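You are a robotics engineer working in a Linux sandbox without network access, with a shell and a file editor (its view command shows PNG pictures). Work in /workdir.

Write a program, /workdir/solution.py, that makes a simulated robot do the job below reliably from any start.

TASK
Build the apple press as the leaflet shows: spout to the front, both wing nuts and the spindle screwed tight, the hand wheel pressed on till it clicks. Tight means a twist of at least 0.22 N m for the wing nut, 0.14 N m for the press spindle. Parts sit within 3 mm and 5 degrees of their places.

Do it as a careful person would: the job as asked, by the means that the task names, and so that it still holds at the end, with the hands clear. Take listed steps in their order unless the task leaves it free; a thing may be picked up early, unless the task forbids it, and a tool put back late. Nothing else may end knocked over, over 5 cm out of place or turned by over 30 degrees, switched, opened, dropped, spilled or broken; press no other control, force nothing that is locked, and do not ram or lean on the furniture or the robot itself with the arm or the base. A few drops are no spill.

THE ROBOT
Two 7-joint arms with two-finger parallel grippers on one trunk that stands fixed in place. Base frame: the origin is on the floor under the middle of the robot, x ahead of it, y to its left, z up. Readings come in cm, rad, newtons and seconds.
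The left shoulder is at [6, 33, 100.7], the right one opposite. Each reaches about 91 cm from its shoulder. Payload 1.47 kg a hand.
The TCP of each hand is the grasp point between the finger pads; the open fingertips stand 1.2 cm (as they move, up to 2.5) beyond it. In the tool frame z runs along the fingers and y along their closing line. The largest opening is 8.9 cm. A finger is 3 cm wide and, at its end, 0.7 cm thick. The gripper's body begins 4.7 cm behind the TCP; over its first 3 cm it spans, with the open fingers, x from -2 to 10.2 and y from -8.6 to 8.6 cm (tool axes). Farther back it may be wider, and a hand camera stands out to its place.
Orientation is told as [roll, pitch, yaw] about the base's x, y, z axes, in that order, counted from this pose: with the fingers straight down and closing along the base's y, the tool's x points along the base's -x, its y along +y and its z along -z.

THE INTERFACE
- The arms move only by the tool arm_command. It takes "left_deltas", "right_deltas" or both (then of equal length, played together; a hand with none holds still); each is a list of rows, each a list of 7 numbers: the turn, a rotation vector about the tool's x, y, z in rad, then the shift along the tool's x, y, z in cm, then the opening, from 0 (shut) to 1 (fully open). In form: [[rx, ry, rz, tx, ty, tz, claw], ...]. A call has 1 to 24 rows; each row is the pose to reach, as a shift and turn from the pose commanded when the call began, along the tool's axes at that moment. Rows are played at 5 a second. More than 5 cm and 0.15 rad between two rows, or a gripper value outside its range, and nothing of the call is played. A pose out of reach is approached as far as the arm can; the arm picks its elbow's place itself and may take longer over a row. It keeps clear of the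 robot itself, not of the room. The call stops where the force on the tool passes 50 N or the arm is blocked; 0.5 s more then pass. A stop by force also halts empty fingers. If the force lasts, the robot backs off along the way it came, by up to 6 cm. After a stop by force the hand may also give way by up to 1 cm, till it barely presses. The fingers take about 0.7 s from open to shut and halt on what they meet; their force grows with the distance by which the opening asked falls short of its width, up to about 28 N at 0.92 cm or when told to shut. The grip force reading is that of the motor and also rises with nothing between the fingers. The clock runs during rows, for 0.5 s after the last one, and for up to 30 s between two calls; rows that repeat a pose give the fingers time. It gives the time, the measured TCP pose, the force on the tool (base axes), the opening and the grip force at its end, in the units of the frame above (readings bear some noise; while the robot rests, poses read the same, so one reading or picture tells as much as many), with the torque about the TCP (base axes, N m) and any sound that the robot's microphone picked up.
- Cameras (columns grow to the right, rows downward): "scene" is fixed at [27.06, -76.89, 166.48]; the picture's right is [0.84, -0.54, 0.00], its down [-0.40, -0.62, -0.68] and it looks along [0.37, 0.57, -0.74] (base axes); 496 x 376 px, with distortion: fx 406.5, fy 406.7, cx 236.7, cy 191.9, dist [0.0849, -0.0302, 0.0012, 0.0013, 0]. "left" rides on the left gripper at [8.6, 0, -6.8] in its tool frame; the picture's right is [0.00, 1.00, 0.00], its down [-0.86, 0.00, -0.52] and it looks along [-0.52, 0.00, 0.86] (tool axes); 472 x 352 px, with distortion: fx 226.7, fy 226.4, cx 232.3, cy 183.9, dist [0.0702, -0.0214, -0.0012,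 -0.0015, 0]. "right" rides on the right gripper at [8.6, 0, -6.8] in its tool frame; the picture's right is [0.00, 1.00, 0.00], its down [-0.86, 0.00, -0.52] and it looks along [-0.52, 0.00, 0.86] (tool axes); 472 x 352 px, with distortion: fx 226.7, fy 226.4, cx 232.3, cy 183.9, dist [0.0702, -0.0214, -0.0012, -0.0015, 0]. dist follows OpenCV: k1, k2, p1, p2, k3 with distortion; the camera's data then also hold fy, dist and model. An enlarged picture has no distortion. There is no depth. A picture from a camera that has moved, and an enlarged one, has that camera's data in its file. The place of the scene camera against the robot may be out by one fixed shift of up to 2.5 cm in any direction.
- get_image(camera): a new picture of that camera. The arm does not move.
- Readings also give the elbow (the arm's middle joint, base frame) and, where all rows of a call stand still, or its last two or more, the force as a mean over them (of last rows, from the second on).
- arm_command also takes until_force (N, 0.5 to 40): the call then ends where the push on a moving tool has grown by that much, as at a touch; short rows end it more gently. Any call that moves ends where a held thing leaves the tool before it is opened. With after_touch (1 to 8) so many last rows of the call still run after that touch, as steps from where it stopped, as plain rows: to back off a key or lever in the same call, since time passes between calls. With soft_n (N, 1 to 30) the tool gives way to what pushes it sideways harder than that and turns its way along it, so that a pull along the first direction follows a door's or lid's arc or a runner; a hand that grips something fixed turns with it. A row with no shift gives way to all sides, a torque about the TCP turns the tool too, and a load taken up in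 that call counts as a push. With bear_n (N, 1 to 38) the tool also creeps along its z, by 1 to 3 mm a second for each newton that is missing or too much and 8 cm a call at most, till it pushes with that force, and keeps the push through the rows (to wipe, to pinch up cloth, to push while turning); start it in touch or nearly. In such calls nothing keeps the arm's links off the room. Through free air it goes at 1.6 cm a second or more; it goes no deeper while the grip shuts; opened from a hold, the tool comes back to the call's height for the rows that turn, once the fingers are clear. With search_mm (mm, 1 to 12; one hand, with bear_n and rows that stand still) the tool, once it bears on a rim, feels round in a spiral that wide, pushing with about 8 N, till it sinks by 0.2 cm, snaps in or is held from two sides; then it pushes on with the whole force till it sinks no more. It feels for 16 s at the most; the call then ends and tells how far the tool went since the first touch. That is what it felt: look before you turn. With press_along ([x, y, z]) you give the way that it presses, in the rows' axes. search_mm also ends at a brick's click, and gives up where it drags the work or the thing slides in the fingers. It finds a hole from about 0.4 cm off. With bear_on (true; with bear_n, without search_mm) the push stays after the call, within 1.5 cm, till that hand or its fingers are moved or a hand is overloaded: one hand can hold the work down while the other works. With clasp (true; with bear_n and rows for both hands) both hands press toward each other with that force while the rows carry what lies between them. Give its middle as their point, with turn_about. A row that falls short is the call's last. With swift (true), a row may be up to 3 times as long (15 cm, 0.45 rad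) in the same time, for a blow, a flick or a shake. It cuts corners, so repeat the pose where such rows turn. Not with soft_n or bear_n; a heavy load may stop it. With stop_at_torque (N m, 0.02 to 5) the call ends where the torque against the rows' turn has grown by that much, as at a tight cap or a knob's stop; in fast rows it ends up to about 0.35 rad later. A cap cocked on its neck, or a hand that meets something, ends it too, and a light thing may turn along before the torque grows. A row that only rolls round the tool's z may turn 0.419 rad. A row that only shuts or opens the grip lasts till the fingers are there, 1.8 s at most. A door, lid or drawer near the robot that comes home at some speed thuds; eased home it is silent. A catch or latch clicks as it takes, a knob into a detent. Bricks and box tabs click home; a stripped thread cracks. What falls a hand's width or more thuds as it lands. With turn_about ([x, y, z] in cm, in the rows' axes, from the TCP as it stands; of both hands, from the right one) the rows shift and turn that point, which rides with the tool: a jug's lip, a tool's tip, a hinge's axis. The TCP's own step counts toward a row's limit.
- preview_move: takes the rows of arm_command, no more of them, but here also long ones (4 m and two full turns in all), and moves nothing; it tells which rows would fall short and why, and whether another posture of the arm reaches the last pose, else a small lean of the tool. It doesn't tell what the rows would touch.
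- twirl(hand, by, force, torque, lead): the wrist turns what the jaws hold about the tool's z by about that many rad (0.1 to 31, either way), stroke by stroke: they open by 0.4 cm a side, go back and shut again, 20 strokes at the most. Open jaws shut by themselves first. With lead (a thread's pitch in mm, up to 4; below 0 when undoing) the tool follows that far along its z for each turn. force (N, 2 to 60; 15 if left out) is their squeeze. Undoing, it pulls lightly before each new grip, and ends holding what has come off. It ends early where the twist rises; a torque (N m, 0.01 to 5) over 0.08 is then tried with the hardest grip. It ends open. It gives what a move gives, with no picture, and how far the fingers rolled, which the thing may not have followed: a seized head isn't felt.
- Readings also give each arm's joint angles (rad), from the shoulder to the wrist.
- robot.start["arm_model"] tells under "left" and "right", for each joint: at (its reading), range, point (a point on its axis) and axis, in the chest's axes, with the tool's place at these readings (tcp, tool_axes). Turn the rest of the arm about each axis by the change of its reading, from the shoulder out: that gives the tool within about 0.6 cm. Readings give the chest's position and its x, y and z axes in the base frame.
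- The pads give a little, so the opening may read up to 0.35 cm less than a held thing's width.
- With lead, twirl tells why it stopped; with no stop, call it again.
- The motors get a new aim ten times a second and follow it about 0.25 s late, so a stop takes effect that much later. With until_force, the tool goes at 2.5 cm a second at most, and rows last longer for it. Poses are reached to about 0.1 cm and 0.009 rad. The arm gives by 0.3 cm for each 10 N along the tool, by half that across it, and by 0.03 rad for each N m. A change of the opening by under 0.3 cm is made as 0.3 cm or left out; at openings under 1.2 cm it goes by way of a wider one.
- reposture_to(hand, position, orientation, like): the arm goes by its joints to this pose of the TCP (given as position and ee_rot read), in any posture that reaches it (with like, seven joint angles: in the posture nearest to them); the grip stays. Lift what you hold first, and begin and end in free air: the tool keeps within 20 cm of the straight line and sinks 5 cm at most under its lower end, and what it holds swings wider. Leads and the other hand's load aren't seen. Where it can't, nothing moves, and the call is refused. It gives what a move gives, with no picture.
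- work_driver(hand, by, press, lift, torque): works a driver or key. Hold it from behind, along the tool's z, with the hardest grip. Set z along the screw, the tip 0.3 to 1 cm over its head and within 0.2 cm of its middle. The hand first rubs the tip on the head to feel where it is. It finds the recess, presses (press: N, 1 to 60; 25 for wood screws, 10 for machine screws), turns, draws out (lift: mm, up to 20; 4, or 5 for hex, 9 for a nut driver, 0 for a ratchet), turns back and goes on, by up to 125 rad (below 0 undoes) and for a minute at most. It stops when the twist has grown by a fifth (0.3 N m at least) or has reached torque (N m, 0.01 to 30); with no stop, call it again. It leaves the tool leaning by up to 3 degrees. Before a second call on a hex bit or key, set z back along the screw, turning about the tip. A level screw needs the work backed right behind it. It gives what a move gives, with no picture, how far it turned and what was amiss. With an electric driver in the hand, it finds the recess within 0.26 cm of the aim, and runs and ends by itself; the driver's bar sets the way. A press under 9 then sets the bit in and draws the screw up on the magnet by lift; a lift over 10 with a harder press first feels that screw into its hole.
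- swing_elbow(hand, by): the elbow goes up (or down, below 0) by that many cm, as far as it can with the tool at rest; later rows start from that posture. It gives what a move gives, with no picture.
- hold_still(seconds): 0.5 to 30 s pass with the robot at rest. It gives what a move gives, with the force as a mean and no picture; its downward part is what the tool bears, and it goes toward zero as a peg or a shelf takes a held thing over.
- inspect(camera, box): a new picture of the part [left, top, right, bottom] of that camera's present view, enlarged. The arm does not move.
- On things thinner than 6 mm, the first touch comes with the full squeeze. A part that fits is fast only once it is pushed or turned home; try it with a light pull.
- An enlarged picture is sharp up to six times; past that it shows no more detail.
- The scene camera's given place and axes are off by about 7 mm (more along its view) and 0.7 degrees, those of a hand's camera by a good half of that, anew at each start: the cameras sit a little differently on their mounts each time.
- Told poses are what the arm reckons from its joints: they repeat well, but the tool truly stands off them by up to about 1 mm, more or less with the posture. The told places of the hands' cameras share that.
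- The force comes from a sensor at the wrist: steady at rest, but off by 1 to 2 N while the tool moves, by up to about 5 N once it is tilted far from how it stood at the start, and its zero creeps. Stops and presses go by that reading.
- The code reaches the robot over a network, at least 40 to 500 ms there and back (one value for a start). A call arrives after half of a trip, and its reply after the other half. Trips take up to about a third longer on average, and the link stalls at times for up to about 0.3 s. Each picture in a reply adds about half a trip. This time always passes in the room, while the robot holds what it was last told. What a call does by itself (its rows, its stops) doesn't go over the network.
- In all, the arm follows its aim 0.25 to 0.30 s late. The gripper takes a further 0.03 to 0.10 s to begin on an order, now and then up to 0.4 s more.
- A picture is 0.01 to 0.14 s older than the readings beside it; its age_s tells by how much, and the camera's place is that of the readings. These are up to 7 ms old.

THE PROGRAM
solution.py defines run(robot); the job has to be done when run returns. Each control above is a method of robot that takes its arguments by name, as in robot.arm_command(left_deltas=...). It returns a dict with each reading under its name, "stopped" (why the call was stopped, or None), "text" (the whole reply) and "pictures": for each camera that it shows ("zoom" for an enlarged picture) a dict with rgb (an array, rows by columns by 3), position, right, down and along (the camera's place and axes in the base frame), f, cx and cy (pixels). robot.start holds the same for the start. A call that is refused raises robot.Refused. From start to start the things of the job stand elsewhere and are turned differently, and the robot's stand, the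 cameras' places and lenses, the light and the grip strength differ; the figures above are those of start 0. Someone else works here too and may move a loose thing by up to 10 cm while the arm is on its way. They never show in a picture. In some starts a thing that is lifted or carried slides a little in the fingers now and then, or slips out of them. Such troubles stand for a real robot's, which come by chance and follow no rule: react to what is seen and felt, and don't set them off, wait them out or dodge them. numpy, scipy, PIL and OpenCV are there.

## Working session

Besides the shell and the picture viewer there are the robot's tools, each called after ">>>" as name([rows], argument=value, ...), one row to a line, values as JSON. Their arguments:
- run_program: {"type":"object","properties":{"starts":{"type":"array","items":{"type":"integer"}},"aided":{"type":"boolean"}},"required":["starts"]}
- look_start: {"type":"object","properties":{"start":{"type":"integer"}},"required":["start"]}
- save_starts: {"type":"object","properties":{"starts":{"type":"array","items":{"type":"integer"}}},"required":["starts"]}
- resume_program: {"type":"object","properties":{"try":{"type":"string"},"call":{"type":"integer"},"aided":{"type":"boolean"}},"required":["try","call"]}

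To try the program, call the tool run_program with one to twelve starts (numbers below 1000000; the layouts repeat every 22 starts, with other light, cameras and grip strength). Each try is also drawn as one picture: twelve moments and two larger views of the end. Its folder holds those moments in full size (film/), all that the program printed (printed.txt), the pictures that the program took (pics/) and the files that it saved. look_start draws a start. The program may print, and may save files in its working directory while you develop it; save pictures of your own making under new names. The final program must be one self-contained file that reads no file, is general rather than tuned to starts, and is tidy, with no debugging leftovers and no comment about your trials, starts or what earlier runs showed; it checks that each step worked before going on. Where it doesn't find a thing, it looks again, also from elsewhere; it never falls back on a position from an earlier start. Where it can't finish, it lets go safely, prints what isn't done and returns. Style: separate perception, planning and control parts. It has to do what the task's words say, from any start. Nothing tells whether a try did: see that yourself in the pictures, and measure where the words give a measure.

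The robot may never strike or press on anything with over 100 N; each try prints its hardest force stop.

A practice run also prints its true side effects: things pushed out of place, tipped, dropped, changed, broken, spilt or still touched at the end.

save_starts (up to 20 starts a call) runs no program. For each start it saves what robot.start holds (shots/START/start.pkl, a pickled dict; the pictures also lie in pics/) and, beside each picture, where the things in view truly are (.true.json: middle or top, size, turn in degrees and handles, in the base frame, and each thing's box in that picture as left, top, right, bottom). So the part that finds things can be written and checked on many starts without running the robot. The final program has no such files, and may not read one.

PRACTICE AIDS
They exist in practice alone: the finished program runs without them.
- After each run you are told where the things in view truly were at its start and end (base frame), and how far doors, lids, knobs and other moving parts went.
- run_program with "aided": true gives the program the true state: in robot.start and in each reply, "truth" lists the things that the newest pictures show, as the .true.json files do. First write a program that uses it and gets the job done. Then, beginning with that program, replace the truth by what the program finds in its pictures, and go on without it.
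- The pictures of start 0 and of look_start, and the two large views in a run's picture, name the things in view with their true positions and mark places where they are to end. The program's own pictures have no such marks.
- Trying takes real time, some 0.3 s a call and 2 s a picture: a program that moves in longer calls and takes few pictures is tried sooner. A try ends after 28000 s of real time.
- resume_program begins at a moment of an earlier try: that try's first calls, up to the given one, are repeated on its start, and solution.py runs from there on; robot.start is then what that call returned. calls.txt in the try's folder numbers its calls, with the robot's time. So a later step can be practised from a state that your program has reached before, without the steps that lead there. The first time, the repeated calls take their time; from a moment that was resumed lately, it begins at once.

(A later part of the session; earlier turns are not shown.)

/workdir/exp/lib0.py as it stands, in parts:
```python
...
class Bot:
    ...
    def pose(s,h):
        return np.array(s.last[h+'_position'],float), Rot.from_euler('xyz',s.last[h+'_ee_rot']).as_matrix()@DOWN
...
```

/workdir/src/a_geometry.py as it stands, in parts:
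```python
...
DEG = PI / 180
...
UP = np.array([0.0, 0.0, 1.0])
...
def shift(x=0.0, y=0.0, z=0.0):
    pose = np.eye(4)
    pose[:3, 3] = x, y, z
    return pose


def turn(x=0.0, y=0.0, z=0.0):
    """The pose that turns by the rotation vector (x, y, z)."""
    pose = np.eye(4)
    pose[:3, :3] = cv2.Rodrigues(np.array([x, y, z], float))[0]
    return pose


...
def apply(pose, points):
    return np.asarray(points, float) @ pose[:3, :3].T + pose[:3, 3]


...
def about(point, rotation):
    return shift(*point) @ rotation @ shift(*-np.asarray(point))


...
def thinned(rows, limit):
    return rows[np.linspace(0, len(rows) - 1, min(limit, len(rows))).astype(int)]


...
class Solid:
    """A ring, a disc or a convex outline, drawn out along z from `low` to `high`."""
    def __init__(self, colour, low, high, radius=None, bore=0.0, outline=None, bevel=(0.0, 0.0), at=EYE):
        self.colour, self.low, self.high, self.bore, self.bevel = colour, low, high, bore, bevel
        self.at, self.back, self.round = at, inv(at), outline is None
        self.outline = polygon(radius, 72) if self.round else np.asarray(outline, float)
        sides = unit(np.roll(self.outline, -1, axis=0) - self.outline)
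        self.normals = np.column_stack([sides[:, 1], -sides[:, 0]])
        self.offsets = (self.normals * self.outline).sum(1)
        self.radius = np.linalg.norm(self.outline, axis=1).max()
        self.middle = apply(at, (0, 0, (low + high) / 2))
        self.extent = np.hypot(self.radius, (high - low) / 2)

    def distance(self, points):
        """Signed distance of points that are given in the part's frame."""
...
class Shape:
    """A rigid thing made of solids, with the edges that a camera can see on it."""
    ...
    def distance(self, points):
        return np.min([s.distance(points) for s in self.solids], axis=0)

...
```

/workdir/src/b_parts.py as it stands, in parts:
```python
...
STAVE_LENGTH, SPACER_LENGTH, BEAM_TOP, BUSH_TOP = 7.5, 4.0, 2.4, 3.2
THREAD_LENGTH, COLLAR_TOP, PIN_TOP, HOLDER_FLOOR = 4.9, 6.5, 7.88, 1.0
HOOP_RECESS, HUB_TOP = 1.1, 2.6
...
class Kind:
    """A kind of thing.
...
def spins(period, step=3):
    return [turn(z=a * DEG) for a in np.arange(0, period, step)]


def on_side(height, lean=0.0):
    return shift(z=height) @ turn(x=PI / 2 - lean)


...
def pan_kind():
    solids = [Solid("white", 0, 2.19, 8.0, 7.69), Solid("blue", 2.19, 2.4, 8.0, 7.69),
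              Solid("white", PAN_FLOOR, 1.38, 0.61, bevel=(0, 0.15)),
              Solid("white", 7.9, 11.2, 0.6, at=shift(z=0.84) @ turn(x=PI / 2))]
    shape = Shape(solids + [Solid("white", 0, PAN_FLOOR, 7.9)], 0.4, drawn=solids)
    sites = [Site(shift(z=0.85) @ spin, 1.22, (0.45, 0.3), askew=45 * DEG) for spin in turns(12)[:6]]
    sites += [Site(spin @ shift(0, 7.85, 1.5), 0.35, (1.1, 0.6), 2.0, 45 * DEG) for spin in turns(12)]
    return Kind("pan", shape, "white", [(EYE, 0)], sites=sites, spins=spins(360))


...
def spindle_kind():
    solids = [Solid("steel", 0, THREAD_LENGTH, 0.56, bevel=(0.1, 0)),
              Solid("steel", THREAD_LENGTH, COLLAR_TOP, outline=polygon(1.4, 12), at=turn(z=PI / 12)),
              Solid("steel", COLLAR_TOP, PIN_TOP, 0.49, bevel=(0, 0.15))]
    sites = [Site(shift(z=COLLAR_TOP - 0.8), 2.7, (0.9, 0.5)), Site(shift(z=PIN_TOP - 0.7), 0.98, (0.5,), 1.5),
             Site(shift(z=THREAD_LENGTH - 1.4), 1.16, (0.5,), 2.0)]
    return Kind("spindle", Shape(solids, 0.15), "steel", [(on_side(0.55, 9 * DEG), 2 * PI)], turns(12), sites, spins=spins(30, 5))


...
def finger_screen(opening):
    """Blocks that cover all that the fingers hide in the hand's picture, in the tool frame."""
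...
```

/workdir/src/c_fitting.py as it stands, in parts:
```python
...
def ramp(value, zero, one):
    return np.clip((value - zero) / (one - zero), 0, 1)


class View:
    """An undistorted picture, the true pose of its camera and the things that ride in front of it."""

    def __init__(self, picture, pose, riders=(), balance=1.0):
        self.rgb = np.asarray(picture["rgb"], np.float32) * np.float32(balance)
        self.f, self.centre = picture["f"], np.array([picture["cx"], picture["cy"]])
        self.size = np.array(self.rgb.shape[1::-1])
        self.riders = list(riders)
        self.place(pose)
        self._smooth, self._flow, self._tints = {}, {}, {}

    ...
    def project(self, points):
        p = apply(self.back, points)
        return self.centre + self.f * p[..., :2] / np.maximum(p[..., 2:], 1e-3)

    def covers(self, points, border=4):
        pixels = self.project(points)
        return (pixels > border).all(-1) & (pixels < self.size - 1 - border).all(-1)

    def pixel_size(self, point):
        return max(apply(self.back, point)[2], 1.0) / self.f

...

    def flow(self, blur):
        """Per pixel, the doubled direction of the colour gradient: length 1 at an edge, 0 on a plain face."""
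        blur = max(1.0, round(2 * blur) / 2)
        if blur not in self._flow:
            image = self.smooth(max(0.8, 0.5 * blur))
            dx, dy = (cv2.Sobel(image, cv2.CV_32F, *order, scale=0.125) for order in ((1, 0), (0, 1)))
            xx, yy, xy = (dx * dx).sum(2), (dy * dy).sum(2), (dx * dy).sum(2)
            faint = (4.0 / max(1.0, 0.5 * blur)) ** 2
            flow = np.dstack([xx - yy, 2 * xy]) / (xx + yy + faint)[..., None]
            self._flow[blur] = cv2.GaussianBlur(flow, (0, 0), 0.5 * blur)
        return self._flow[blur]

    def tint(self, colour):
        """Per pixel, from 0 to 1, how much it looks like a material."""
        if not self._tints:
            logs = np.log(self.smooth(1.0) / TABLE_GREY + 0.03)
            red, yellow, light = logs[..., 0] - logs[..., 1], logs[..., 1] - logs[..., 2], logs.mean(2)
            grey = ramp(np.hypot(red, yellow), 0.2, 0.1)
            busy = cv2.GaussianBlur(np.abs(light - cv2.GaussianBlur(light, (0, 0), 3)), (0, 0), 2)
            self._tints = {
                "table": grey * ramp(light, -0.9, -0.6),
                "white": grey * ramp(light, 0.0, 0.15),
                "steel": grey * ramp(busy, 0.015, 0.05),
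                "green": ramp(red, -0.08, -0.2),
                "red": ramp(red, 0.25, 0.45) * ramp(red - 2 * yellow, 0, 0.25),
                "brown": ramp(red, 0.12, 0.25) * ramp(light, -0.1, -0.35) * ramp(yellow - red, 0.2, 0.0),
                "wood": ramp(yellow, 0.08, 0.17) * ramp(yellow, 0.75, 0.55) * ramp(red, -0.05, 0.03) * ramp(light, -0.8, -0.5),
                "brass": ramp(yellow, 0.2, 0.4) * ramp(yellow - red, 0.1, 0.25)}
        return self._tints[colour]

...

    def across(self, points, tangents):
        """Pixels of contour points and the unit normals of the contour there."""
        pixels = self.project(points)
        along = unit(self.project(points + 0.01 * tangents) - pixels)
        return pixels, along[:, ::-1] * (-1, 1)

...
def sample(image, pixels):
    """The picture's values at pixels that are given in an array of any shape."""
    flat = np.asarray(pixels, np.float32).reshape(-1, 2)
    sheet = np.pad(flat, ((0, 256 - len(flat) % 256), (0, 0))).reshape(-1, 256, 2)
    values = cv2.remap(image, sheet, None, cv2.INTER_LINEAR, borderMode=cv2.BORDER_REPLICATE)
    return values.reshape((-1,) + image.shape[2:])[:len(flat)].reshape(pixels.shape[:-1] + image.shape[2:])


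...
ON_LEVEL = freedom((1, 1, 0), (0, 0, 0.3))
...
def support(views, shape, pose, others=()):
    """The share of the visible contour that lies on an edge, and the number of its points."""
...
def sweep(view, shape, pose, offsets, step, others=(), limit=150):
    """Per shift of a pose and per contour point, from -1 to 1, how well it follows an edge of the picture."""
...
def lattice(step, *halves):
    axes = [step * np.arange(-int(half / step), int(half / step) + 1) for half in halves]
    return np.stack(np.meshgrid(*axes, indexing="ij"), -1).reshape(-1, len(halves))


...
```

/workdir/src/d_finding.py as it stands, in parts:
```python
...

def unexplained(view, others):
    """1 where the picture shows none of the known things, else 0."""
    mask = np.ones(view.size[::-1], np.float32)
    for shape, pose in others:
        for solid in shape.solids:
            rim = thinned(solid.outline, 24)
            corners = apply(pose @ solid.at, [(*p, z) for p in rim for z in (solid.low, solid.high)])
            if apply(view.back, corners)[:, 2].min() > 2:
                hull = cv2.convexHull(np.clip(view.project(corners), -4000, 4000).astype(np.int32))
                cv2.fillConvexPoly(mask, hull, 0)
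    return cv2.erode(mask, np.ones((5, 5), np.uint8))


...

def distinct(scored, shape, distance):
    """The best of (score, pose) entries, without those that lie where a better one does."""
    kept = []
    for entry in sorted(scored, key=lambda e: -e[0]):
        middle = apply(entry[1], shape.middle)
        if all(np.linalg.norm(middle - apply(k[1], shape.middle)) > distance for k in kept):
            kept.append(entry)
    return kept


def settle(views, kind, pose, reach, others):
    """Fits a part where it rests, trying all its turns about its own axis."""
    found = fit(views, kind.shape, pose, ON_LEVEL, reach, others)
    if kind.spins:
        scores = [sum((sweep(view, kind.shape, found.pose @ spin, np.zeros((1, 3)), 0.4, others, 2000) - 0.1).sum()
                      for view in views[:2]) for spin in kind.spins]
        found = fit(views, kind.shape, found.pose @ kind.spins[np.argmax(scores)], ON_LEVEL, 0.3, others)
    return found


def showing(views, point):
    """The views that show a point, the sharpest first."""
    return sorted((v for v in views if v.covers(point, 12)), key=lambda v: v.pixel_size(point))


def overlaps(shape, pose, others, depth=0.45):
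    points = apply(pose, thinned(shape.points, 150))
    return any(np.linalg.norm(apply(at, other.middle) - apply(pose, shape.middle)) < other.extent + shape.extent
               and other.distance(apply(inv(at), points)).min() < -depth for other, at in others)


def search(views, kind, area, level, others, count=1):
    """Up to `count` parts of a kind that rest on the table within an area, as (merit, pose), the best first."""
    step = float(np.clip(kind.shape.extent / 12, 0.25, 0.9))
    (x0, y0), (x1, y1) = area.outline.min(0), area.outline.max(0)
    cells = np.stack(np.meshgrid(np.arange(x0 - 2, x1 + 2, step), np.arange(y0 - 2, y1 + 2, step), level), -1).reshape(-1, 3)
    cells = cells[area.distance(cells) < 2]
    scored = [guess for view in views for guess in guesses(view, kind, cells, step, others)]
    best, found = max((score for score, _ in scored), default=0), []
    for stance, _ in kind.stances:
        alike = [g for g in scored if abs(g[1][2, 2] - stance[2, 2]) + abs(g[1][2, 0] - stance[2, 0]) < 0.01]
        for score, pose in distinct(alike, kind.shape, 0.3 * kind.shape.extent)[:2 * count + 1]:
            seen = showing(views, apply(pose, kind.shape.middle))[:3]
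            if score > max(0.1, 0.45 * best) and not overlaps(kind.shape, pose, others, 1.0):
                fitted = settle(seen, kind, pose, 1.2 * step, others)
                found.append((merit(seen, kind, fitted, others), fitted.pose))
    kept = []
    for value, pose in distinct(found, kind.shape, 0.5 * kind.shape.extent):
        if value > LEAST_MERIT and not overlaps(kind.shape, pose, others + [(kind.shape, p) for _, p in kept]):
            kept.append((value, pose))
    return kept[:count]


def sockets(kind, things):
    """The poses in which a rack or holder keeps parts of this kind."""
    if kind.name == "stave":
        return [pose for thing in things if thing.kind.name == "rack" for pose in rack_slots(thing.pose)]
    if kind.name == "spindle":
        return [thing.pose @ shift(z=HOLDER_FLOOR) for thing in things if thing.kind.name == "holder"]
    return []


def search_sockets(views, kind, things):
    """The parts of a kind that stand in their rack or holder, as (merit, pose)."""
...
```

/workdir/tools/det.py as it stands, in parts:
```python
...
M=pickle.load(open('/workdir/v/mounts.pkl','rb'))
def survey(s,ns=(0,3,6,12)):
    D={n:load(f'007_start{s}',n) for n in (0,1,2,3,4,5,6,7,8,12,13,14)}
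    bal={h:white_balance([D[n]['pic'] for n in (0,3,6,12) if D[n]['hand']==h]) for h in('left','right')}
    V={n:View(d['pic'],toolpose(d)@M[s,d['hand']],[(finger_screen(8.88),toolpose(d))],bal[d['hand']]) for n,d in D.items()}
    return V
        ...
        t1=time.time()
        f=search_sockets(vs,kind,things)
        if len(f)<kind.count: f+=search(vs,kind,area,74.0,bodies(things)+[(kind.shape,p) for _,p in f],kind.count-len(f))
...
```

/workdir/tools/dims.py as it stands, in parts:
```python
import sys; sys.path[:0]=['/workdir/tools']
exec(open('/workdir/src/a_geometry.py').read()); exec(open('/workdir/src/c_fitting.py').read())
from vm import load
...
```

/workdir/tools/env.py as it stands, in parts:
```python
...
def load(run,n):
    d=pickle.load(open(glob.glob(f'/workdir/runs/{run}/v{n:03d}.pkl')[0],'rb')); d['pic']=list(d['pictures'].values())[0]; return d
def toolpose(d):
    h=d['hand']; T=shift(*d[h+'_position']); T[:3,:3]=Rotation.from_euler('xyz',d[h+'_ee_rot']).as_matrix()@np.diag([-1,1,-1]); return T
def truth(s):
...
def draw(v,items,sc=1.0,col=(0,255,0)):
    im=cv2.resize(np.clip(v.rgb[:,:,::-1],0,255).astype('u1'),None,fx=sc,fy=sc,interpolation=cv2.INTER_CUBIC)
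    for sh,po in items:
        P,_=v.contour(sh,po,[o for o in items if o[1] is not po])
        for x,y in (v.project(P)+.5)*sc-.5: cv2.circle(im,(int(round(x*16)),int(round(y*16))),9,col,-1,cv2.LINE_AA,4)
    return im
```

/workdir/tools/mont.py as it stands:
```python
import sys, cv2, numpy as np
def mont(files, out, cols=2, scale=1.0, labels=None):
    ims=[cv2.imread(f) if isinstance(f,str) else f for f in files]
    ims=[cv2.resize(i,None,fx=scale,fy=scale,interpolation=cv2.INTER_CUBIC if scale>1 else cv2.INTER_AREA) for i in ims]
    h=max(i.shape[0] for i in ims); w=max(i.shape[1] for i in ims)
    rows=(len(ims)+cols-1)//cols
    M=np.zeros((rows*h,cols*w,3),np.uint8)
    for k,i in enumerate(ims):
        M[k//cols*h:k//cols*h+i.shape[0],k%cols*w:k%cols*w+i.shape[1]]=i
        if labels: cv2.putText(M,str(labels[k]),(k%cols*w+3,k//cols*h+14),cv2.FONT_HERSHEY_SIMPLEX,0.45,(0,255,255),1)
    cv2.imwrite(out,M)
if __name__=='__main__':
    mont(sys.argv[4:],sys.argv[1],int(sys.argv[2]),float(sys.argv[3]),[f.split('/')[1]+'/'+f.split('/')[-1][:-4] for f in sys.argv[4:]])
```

View /workdir/v/a.png

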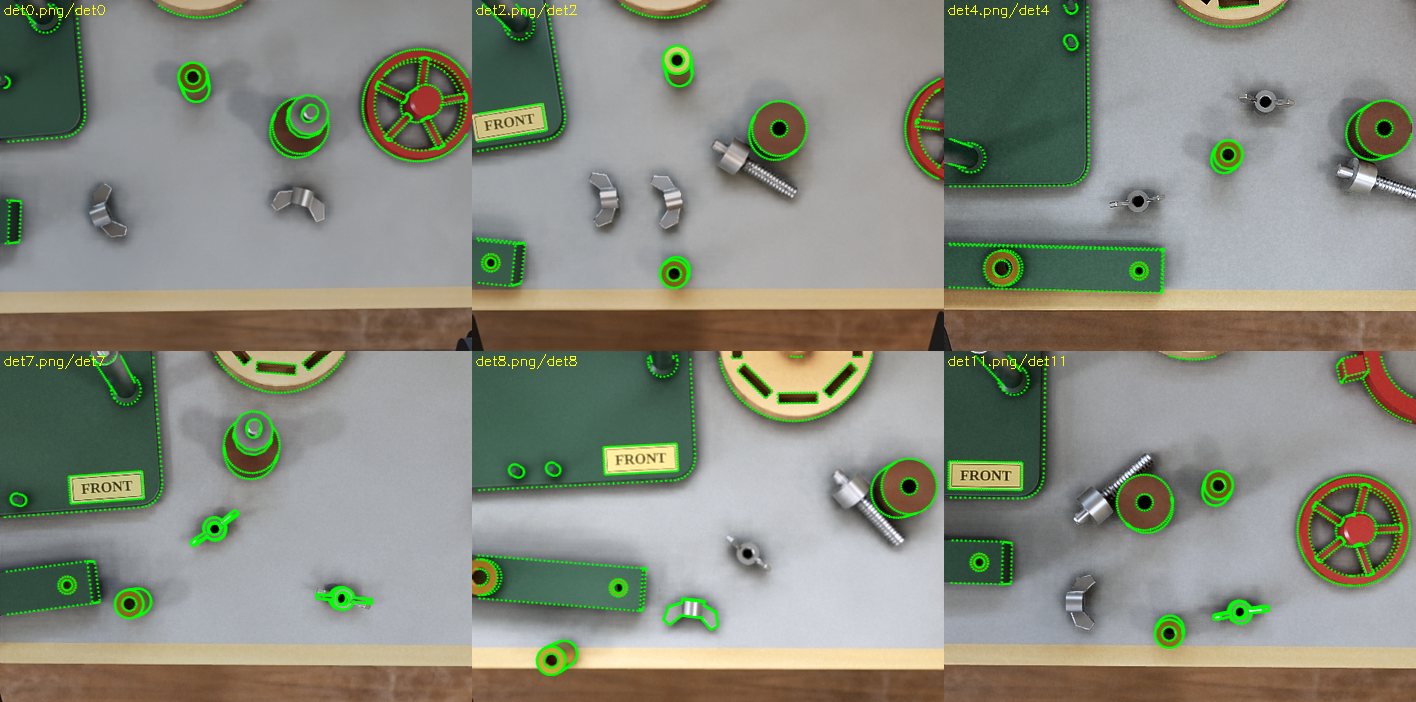

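```bash
cd /workdir; cat > /tmp/p.py <<'E'
__name__='x'
exec(open('/workdir/tools/det.py').read())
LEAST_MERIT=0.1
ims=[]
for s in (4,8):
    V=survey(s); ov=[V[n] for n in (0,3,6,12)]
    W,o=pickle.load(open(f'v/world{s}.pkl','rb')); area=Solid('table',0,74,outline=o)
    oth=[(KINDS[k].shape,p) for k,p in W if k in('base','beam')]
    f=search(ov,KINDS['pan'],area,74.0,oth,2); print(s,[(round(m,2),p[:2,3]) for m,p in f],[P[:2,3] for k,P in truth(s) if k=='pan'])
    ims+=[draw(V[12],[(KINDS['pan'].shape,p) for m,p in f])]
for s in (2,4,8,11):
    V=survey(s)
    W,o=pickle.load(open(f'v/world{s}.pkl','rb')); area=Solid('table',0,74,outline=o)
    oth=[(KINDS[k].shape,p) for k,p in W if k not in('nut','spindle')]
    it=[]
    for k in('spindle','nut'):
        t=time.time(); f=search([V[4]],KINDS[k],area,74.0,oth+it,KINDS[k].count); print(s,k,[(round(m,2),round(support([V[4]],KINDS[k].shape,p)[0],2),p[:2,3]) for m,p in f],time.time()-t)
        it+=[(KINDS[k].shape,p) for m,p in f]
    ims+=[draw(V[4],it)]
mont(ims,'v/a.png',3,1)
E
python3 /tmp/p.py | cut -c1-250
```

```text
4 [(np.float64(0.24), array([83.616, 10.126]))] [array([83.891,  7.633])]
8 [(np.float64(0.49), array([78.856,  4.82 ]))] [array([78.488,  4.905])]
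2 spindle [(np.float64(0.37), np.float64(0.37), array([ 58.665, -42.978]))] 1.958691120147705
2 nut [(np.float64(0.34), np.float64(0.31), array([ 61.741, -41.896])), (np.float64(0.32), np.float64(0.32), array([ 58.813, -28.194]))] 1.2118654251098633
4 spindle [(np.float64(0.45), np.float64(0.45), array([ 60.136, -50.483]))] 2.3467981815338135
4 nut [(np.float64(0.68), np.float64(0.68), array([ 58.25 , -32.342])), (np.float64(0.61), np.float64(0.61), array([ 66.445, -42.829]))] 2.3595728874206543
8 spindle [(np.float64(0.35), np.float64(0.35), array([ 59.292, -50.923]))] 2.358168840408325
8 nut [(np.float64(0.52), np.float64(0.52), array([ 58.687, -39.305])), (np.float64(0.45), np.float64(0.45), array([ 55.222, -34.664]))] 1.9482216835021973
11 spindle [(np.float64(0.35), np.float64(0.35), array([ 66.615, -32.436]))] 2.178173542022705
11 nut [(np.float64(0.61), np.float64(0.61), array([ 53.699, -40.631])), (np.float64(0.28), np.float64(0.28), array([ 54.535, -27.064]))] 1.4409875869750977
```

View /workdir/v/a.png

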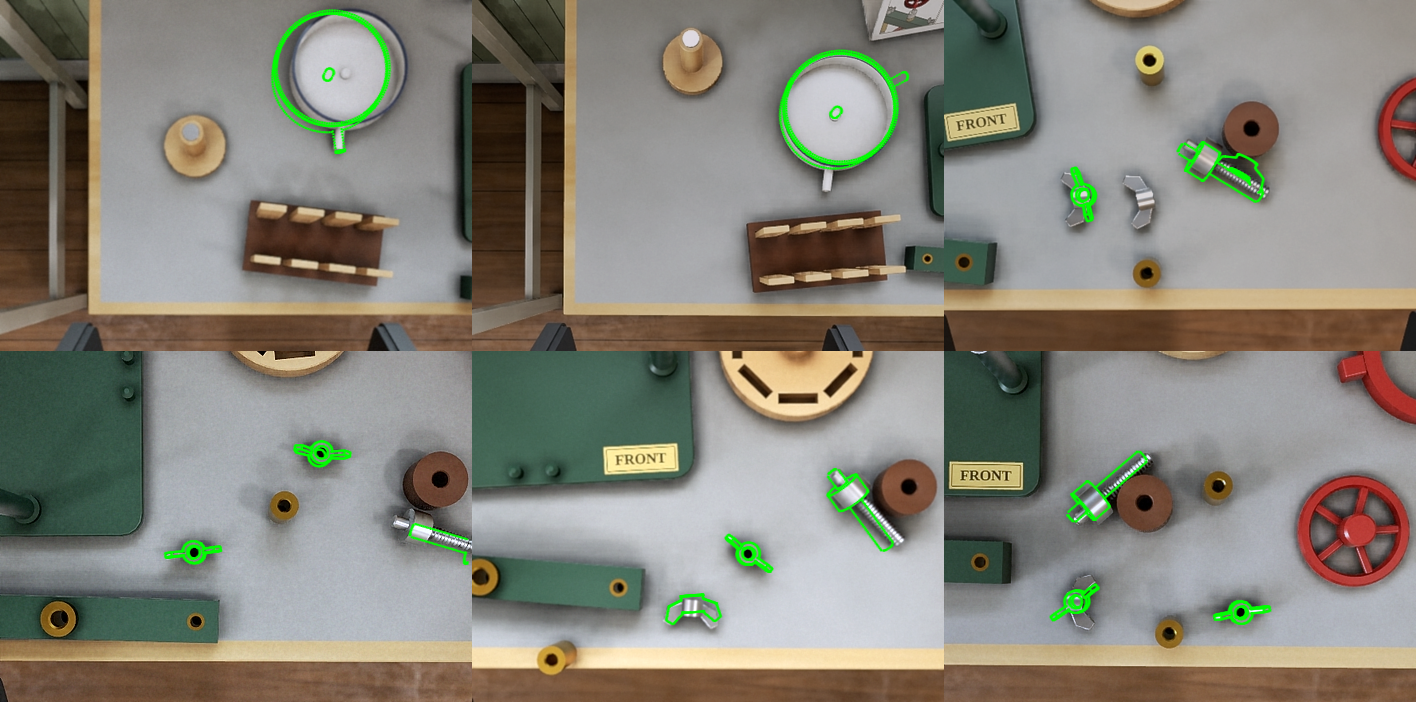

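```bash
cd /workdir; cat > /tmp/p.py <<'E'
__name__='x'
exec(open('/workdir/tools/det.py').read())
ims=[]
for s,k,st,xy in((2,'nut',1,(59.2,-28.2)),(11,'nut',1,(54.8,-27.0)),(8,'nut',1,(55,-34.7)),(2,'spindle',0,(61,-40)),(8,'spindle',0,(62,-49)),(6,'spindle',0,(61,-33))):
    V=survey(s); K=KINDS[k]; sh=K.shape; stance=K.stances[st][0]; m=apply(stance,sh.middle); stance=shift(-m[0],-m[1])@stance
    offs=lattice(.08,1.5,1.5,0); best=[]
    for yaw in np.arange(0,360,3):
        P=shift(*xy,74)@turn(z=yaw*DEG)@stance; sc=sweep(V[4],sh,P,offs,.1).mean(1); j=sc.argmax(); best.append((sc[j],shift(*offs[j])@P))
    best.sort(key=lambda e:-e[0]); sc,P=best[0]
    vs=showing([V[n] for n in(1,4,7,3,0,6)],apply(P,sh.middle))
    f=fit(vs[:1],sh,P,ON_LEVEL,.1); g=fit(vs,sh,f.pose,LOOSE,.1)
    print(s,k,round(sc,2),'next',[round(b[0],2) for b in best[1:40:8]],round(f.support,2),round(g.support,2),len(vs),'z',round(g.pose[2,3]-74,2),'zaxis',g.pose[2,:3])
    im=draw(V[4],[(sh,f.pose)],4); c=((V[4].project(apply(P,sh.middle))+.5)*4).astype(int); im=cv2.getRectSubPix(im,(400,400),tuple(map(float,c))); ims.append(im)
mont(ims,'v/a.png',3,1)
E
python3 /tmp/p.py | cut -c1-250
```

```text
2 nut 0.5 next [np.float64(0.48), np.float64(0.39), np.float64(0.34), np.float64(0.33), np.float64(0.31)] 0.64 0.59 4 z 0.81 zaxis [-0.008  0.999 -0.051]
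11 nut 0.43 next [np.float64(0.41), np.float64(0.35), np.float64(0.34), np.float64(0.33), np.float64(0.32)] 0.66 0.6 4 z 0.89 zaxis [-0.021  1.     0.001]
8 nut 0.47 next [np.float64(0.47), np.float64(0.43), np.float64(0.42), np.float64(0.4), np.float64(0.35)] 0.62 0.58 4 z 0.91 zaxis [-0.015  0.999  0.039]
2 spindle 0.44 next [np.float64(0.43), np.float64(0.29), np.float64(0.25), np.float64(0.24), np.float64(0.2)] 0.37 0.41 4 z 0.84 zaxis [0.002 0.996 0.094]
8 spindle 0.44 next [np.float64(0.43), np.float64(0.29), np.float64(0.27), np.float64(0.21), np.float64(0.19)] 0.39 0.32 4 z 0.65 zaxis [0.001 0.989 0.149]
6 spindle 0.27 next [np.float64(0.26), np.float64(0.2), np.float64(0.19), np.float64(0.17), np.float64(0.17)] 0.29 0.21 4 z 0.45 zaxis [-0.002  0.987  0.161]
```

View /workdir/v/a.png

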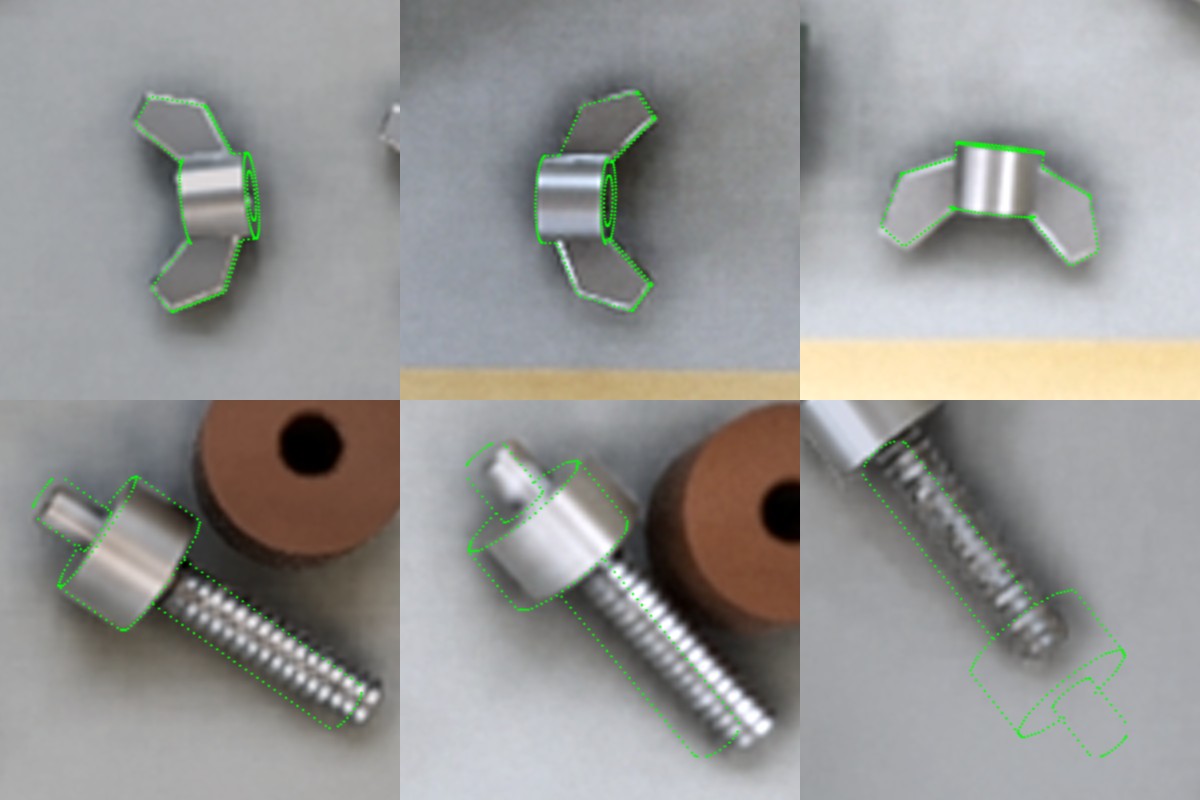

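```bash
cd /workdir; cat > /tmp/p.py <<'E'
__name__='x'
exec(open('/workdir/tools/det.py').read())
ims=[]
K=KINDS['spindle']; so=K.shape.solids
head=Shape(so,0.1,drawn=so[1:])
for s,xy in((2,(62,-38)),(9,(66,-33)),(11,(63,-28.5))):
    V=survey(s)
    for n in (23,24,25,27):
        d=load(f'007_start{s}',n); V[n]=View(d['pic'],toolpose(d)@M[s,'right'],[(finger_screen(8.88),toolpose(d))])
    stance=shift(z=1.35)@turn(x=PI/2)@shift(z=-5.7)
    offs=lattice(.12,4,4,0); best=[]
    for yaw in np.arange(0,360,6):
        P=shift(*xy,74)@turn(z=yaw*DEG)@stance; sc=sweep(V[4],head,P,offs,.15).mean(1); j=sc.argmax(); best.append((sc[j],shift(*offs[j])@P))
    best.sort(key=lambda e:-e[0]); sc,P=best[0]
    vs=showing([V[n] for n in(1,4,7,23,24,25,27)],apply(P,head.middle))
    f=fit(vs[:1],head,P,ON_LEVEL,.1,centre=(0,0,5.7)); g=fit(vs,head,f.pose,LOOSE,.15,centre=(0,0,5.7))
    print(s,round(sc,2),round(f.support,2),round(g.support,2),len(vs),'collar',apply(g.pose,(0,0,5.7))-(0,0,74),'zaxis',g.pose[2,:3])
    for v in vs[:4]:
        im=draw(v,[(K.shape,g.pose)],3); c=((v.project(apply(g.pose,head.middle))+.5)*3).astype(int); im=cv2.getRectSubPix(im,(330,330),tuple(map(float,c))); ims.append(im)
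mont(ims,'v/a.png',4,1)
E
python3 /tmp/p.py | cut -c1-250
```

```text
2 0.43 0.24 0.36 5 collar [ 61.785 -38.41    1.399] zaxis [0.003 1.    0.018]
9 0.4 0.3 0.2 5 collar [ 68.273 -31.437   1.291] zaxis [ 0.     0.999 -0.032]
11 0.4 0.47 0.34 5 collar [ 62.181 -29.026   1.308] zaxis [-0.006  1.     0.018]
```

View /workdir/v/a.png

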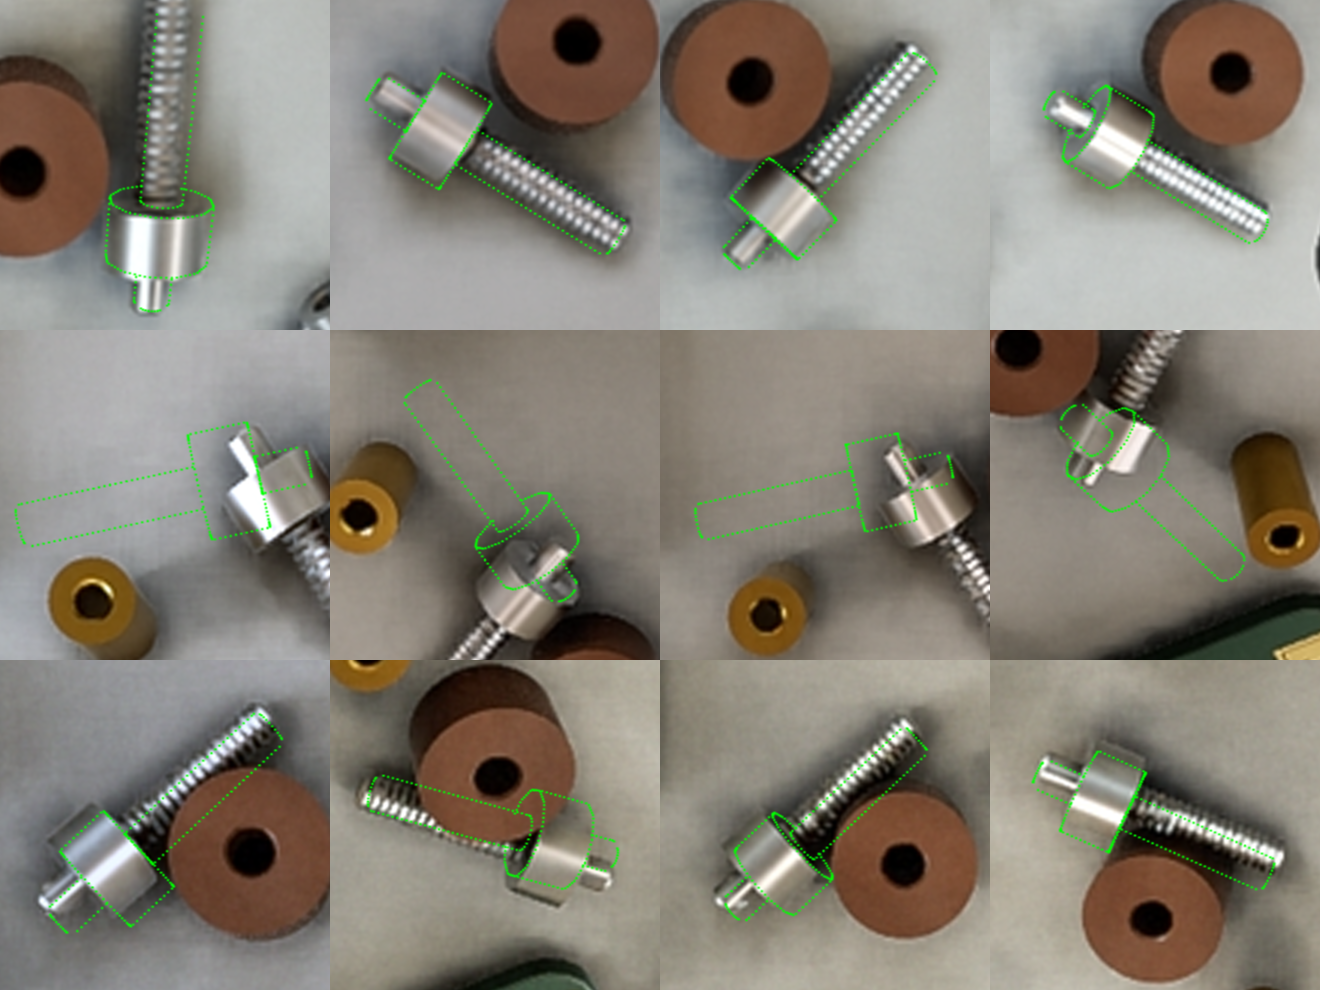

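```bash
cd /workdir; cat > /tmp/p.py <<'E'
__name__='x'
exec(open('/workdir/tools/det.py').read())
ims=[]
for s in (2,6,8,9,4,11):
    V=survey(s); v=V[4]; px=v.pixel_size(np.array([60,-36,74.]))
    L=np.log(v.rgb.mean(2)+12)
    G=lambda x,c:cv2.GaussianBlur(x,(0,0),max(.7,c/px))
    dog=G(L,.05)-G(L,.14); busy=G(np.abs(dog),.12)
    k=cv2.getStructuringElement(cv2.MORPH_ELLIPSE,(int(1.3/px)|1,)*2)
    cl=cv2.morphologyEx(busy,cv2.MORPH_CLOSE,k)
    f=lambda x:cv2.cvtColor((np.clip(x,0,1)*255).astype('u1'),8)[60:300,60:440]
    ims+=[np.clip(v.rgb[60:300,60:440,::-1],0,255).astype('u1'),f(busy/.06),f(ramp(cl,.012,.028))]
mont(ims,'v/a.png',6,.6)
E
python3 /tmp/p.py | cut -c1-250
```

```text
(no output)
```

View /workdir/v/a.png

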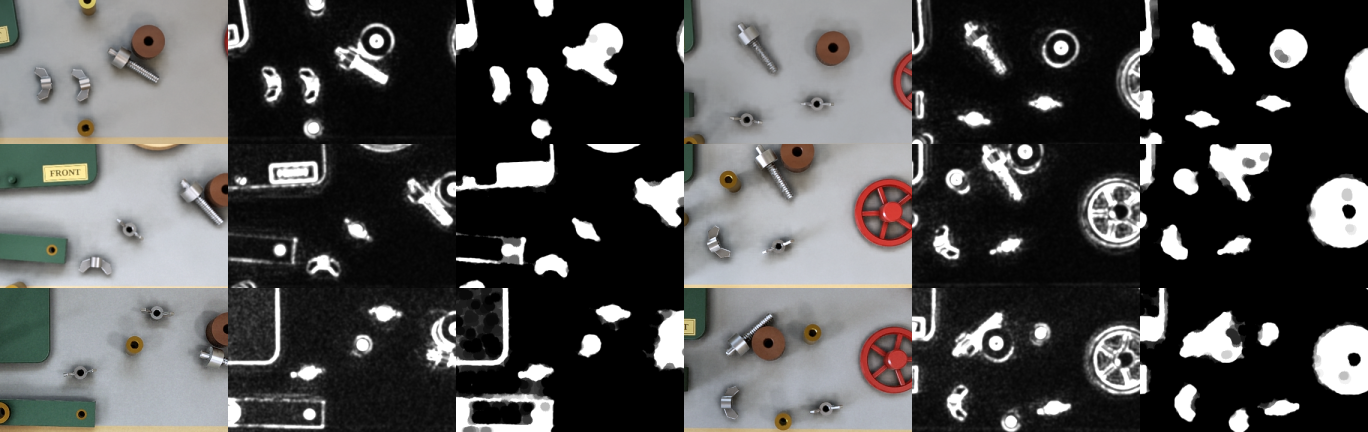

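```bash
cd /workdir; python3 - <<'E'
s=open('src/c_fitting.py').read()
s=s.replace('''    def __init__(self, picture, pose, riders=(), balance=1.0):''','''    def __init__(self, picture, pose, riders=(), balance=1.0, distance=48.0):''')
s=s.replace("        self.riders = list(riders)\n","        self.riders, self.scale = list(riders), distance / self.f\n")
s=s.replace('''            busy = cv2.GaussianBlur(np.abs(light - cv2.GaussianBlur(light, (0, 0), 3)), (0, 0), 2)
''','''            plain = np.log(self.rgb.mean(2) + 12)
            busy = self.blurred(np.abs(self.blurred(plain, 0.05) - self.blurred(plain, 0.14, 1.4)), 0.12)
''')
s=s.replace('''                "white": grey * ramp(light, 0.0, 0.15),
                "steel": grey * ramp(busy, 0.015, 0.05),
''','''                "blue": ramp(yellow, -0.06, -0.16),
                "steel": grey * ramp(busy - np.percentile(busy, 35), 0.005, 0.022),
''')
s=s.replace('''    def flow(self, blur):''','''    def blurred(self, image, length, least=0.7):
        return cv2.GaussianBlur(image, (0, 0), max(least, length / self.scale))

    def grown(self, image, length):
        """The picture with its bright parts grown, or shrunk, by a length in cm."""
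        width = 1 + 2 * int(min(abs(length) / self.scale + 0.5, 20))
        return (cv2.dilate if length > 0 else cv2.erode)(image, np.ones((width, width), np.uint8))

    def flow(self, blur):''')
s=s.replace('''    def across(self, points''','''    def silhouettes(self, bodies):
        """1 where the picture shows one of the bodies, else 0."""
        mask = np.zeros(self.size[::-1], np.uint8)
        for shape, pose in bodies:
            for solid in shape.solids:
                corners = apply(pose, solid.corners)
                if apply(self.back, corners)[:, 2].min() > 2:
                    pixels = np.clip(self.project(corners), -4000, 4000).round().astype(np.int32)
                    cv2.fillConvexPoly(mask, cv2.convexHull(pixels), 1)
        return mask

    def surround(self, shape, pose, distance, limit=48):
        """Points that lie a distance outside a shape's outline in the picture."""
        lines, _ = cv2.findContours(self.grown(self.silhouettes([(shape, pose)]), distance), cv2.RETR_EXTERNAL,
                                    cv2.CHAIN_APPROX_NONE)
        pixels = thinned(np.vstack([np.zeros((0, 2))] + [line[:, 0] for line in lines]), limit)
        depth = apply(self.back @ pose, shape.middle)[2]
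        return apply(self.pose, depth * np.column_stack([(pixels - self.centre) / self.f, np.ones(len(pixels))]))

    def across(self, points''')
open('src/c_fitting.py','w').write(s)
s=open('src/a_geometry.py').read()
s=s.replace("        self.extent = np.hypot(self.radius, (high - low) / 2)\n","        self.extent = np.hypot(self.radius, (high - low) / 2)\n        self.corners = apply(at, [(*p, z) for p in thinned(self.outline, 24) for z in (low, high)])\n")
open('src/a_geometry.py','w').write(s)
s=open('src/b_parts.py').read()
s=s.replace('Kind("pan", shape, "white"','Kind("pan", shape, "blue"')
s=s.replace("THREAD_LENGTH, COLLAR_TOP, PIN_TOP, HOLDER_FLOOR = 4.9, 6.5, 7.88, 1.0","THREAD_LENGTH, COLLAR_TOP, PIN_TOP, HOLDER_FLOOR = 5.1, 6.7, 8.08, 0.8")
s=s.replace("on_side(0.55, 9 * DEG)","on_side(1.37)")
open('src/b_parts.py','w').write(s)
s=open('src/d_finding.py').read()
a=s.index('def unexplained('); b=s.index('def distinct')
s=s[:a]+'''class Evidence:
    """What one view says for or against a kind of part, leaving aside the things that are known."""

    def __init__(self, view, kind, others):
        self.view, self.kind, self.others = view, kind, others
        self.known = view.grown(view.silhouettes(list(others) + view.riders), 0.25)
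        self.tint = view.tint(kind.colour)
        self.fresh = self.tint * (1 - self.known)

    @functools.lru_cache(8)
    def bounds(self, step):
        return self.view.grown(self.fresh, step / 2), self.view.grown(self.fresh, -step / 2)

    def scores(self, pose, offsets, step):
        """For shifts of a pose that are `step` apart, how well the colour and the edges agree."""
        view, (most, least) = self.view, self.bounds(step)
        faces, around = view.faces(self.kind, pose, limit=48), view.surround(self.kind.shape, pose, 0.35)
        if min(len(faces), len(around)) < 3:
            return np.zeros(len(offsets))
        colour = (sample(most, view.project(faces + offsets[:, None])).mean(1)
                  - sample(least, view.project(around + offsets[:, None])).mean(1))
        scores, near = 0.5 * colour, colour >= 0.6 * colour.max()
        if colour.max() > 0.15:
            scores[near] += sweep(view, self.kind.shape, pose, offsets[near], step).mean(1)
        return scores

    def guesses(self, stance, period, cells, step):
        """Likely poses of a part that rests in a stance at one of the cells, as (score, pose)."""
        view, shape, found = self.view, self.kind.shape, []
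        middle = apply(stance, shape.middle)
        stance = shift(-middle[0], -middle[1]) @ stance
        footprint = apply(stance, shape.points)[:, :2]
        radius = np.linalg.norm(footprint, axis=1).max()
        coloured = np.unique(np.floor(footprint[shape.colours == self.kind.colour] / 0.8), axis=0)
        cells = cells[view.covers(cells + UP * middle[2], 10)]
        window = 1 + 2 * int(radius / view.scale)
        share = sample(cv2.blur(self.bounds(step)[0], (window, window)), view.project(cells + UP * middle[2]))
        cells = cells[share > 0.35 * max(len(coloured) * 0.4 / (2 * radius) ** 2, share.max(initial=0))]
        tiles = np.floor(cells[:, :2] / max(12.0, 2 * radius)) @ (1, 1000)
        for tile in np.unique(tiles):
            spots = cells[tiles == tile]
            centre, best = spots.mean(0), []
            for yaw in np.linspace(0, period, 1 + int(period * radius / (1.5 * step)), endpoint=False):
                pose = shift(*centre) @ turn(z=yaw) @ stance
                scores = self.scores(pose, spots - centre, step)
                best += [(scores[k], shift(*spots[k] - centre) @ pose) for k in np.argsort(-scores)[:8]]
            found += distinct(best, shape, 0.4 * radius)[:4]
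        return found

    def sharpen(self, pose, period, step):
        """The best pose on a finer grid round a guess."""
        middle, offsets = apply(pose, self.kind.shape.middle), lattice(step / 3, step, step, 0)
        yaws = np.arange(-3, 4) * 0.4 * step / self.kind.shape.extent if period else [0]
        poses = [about(middle, turn(z=yaw)) @ pose for yaw in yaws]
        scores = np.array([self.scores(p, offsets, step / 3) for p in poses])
        k, j = np.unravel_index(np.argmax(scores), scores.shape)
        return shift(*offsets[j]) @ poses[k]

    def colour(self, pose):
        """How much of the part's colour lies inside its outline, less how much lies just outside."""
        view = self.view
        faces, around = view.faces(self.kind, pose, self.others), view.surround(self.kind.shape, pose, 0.4)
        inside = sample(view.grown(self.tint, 0.1), view.project(faces)).sum() / max(len(faces), 5)
        return inside - sample(self.fresh, view.project(around)).sum() / max(len(around), 5)


def merit(views, kind, found, others=()):
    """From 0 to 1, how well a fitted part agrees with the pictures in outline and colour."""
    colour = max((Evidence(view, kind, others).colour(found.pose) for view in views), default=0.0)
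    return np.sqrt(found.support * max(colour, 0.0))


'''+s[b:]
a=s.index('def search('); b=s.index('def sockets')
s=s[:a]+'''def search(views, kind, area, level, others, count=1):
    """Up to `count` parts of a kind that rest on the table within an area, as (merit, pose), the best first."""
    shape, step = kind.shape, float(np.clip(kind.shape.extent / 12, 0.25, 0.9))
    (x0, y0), (x1, y1) = area.outline.min(0) - 2, area.outline.max(0) + 2
    cells = np.stack(np.meshgrid(np.arange(x0, x1, step), np.arange(y0, y1, step), level), -1).reshape(-1, 3)
    cells = cells[area.distance(cells) < 2]
    sources, found, kept = [Evidence(view, kind, others) for view in views], [], []
    for stance, period in kind.stances:
        scored = [(*guess, source) for source in sources for guess in source.guesses(stance, period, cells, step)]
        scored = [g for g in distinct(scored, shape, 0.3 * shape.extent) if not overlaps(shape, g[1], others, 1.0)]
        for score, pose, source in scored[:2 * count + 1]:
            if score > max(0.25, 0.6 * scored[0][0]):
                seen = showing(views, apply(pose, shape.middle))[:3]
                fitted = settle(seen, kind, source.sharpen(pose, period, step), step / 2.5, others)
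                found.append((merit(seen, kind, fitted, others), fitted.pose))
        kept = []
        for value, pose in distinct(found, shape, 0.5 * shape.extent):
            if value > LEAST_MERIT and not overlaps(shape, pose, others + [(shape, p) for _, p in kept]):
                kept.append((value, pose))
        if kind.colour != "steel" and sum(value > 0.7 for value, _ in kept) >= count:
            break
    return kept[:count]


'''+s[b:]
s=s.replace("found.pose @ kind.spins[np.argmax(scores)], ON_LEVEL, 0.3, others)","found.pose @ kind.spins[np.argmax(scores)], ON_LEVEL, min(reach, 0.25), others)")
s=s.replace("(score, pose) entries","(score, pose, ...) entries")
open('src/d_finding.py','w').write(s)
s=open('tools/det.py').read()
s=s.replace("        f=search_sockets(vs","        vs=list(V.values()) if sys.argv[1]=='a' else [v for v in V.values() if v not in ov] if kind.shape.extent<4.5 and name!='stave' else ov\n        f=search_sockets(vs")
open('tools/det.py','w').write(s)
E
python3 tools/det.py o 0 2 4 & python3 tools/det.py o 7 8 11; wait; python3 tools/mont.py v/a.png 3 1 v/det0.png v/det2.png v/det4.png v/det7.png v/det8.png v/det11.png
```

```text
7 22s 4  base 0.83(4s) beam 0.85 pan 0.92(2s) disc 0.91 hoop 0.90 wheel 0.88 plate 0.88 rack 0.89(2s) stave 0.88 0.87 0.94 0.91 0.95 0.89 0.99 0.98 holder 0.62 spacer 0.94 0.92 spindle 0.82 nut 0.70 0.69(8s)
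0 25s 4  base 0.81(4s) beam 0.90(2s) pan 0.80 disc 0.92 hoop 0.89 wheel 0.88 plate 0.89 rack 0.86 stave 0.91 0.91 0.91 0.92 0.97 1.00 0.92 0.99 holder 0.61 spacer 0.93 0.90 spindle 0.84 nut 0.72L 0.68L(11s)
2 28s 5  base 0.83(3s) beam 0.91 pan 0.80 disc 0.89 hoop 0.89 wheel 0.86 plate 0.83 rack 0.85 stave 0.89 0.91 0.94 0.98 0.96 0.99 0.97 0.96 holder 0.95 spacer 0.92 0.85 spindle 0.64L(9s) nut 0.72L 0.44(8s)
8 32s 4  base 0.78(4s) beam 0.89(2s) pan 0.77(2s) disc 0.89 hoop 0.88 wheel 0.88 plate 0.81 rack 0.85 stave 0.92 0.97 0.95 0.95 0.96 0.96 0.95 0.97 holder 0.91 spacer 0.88 0.85 spindle 0.56L(10s) nut 0.72L 0.68(7s)
4 28s 4  base 0.83(2s) beam 0.88 pan 0.87 disc 0.93 hoop 0.91 wheel 0.86 plate 0.81 rack 0.87(2s) stave 0.86 0.97 0.89 0.95 0.94 0.97 0.95 0.98 holder 0.95 spacer 0.91 0.88 spindle 0.55L(9s) nut 0.80 0.73(8s)
11 31s 4  base 0.77(3s) beam 0.92 pan 0.77 disc 0.91 hoop 0.90 wheel 0.87 plate 0.80 rack 0.76(2s) stave 0.89 0.90 ERR0.6 0.89 0.89 ERR0.4 0.99 1.00 1.00 0.94 holder 0.92 spacer 0.89 0.87 spindle 0.62L(11s) nut 0.76 0.76L(7s)
```

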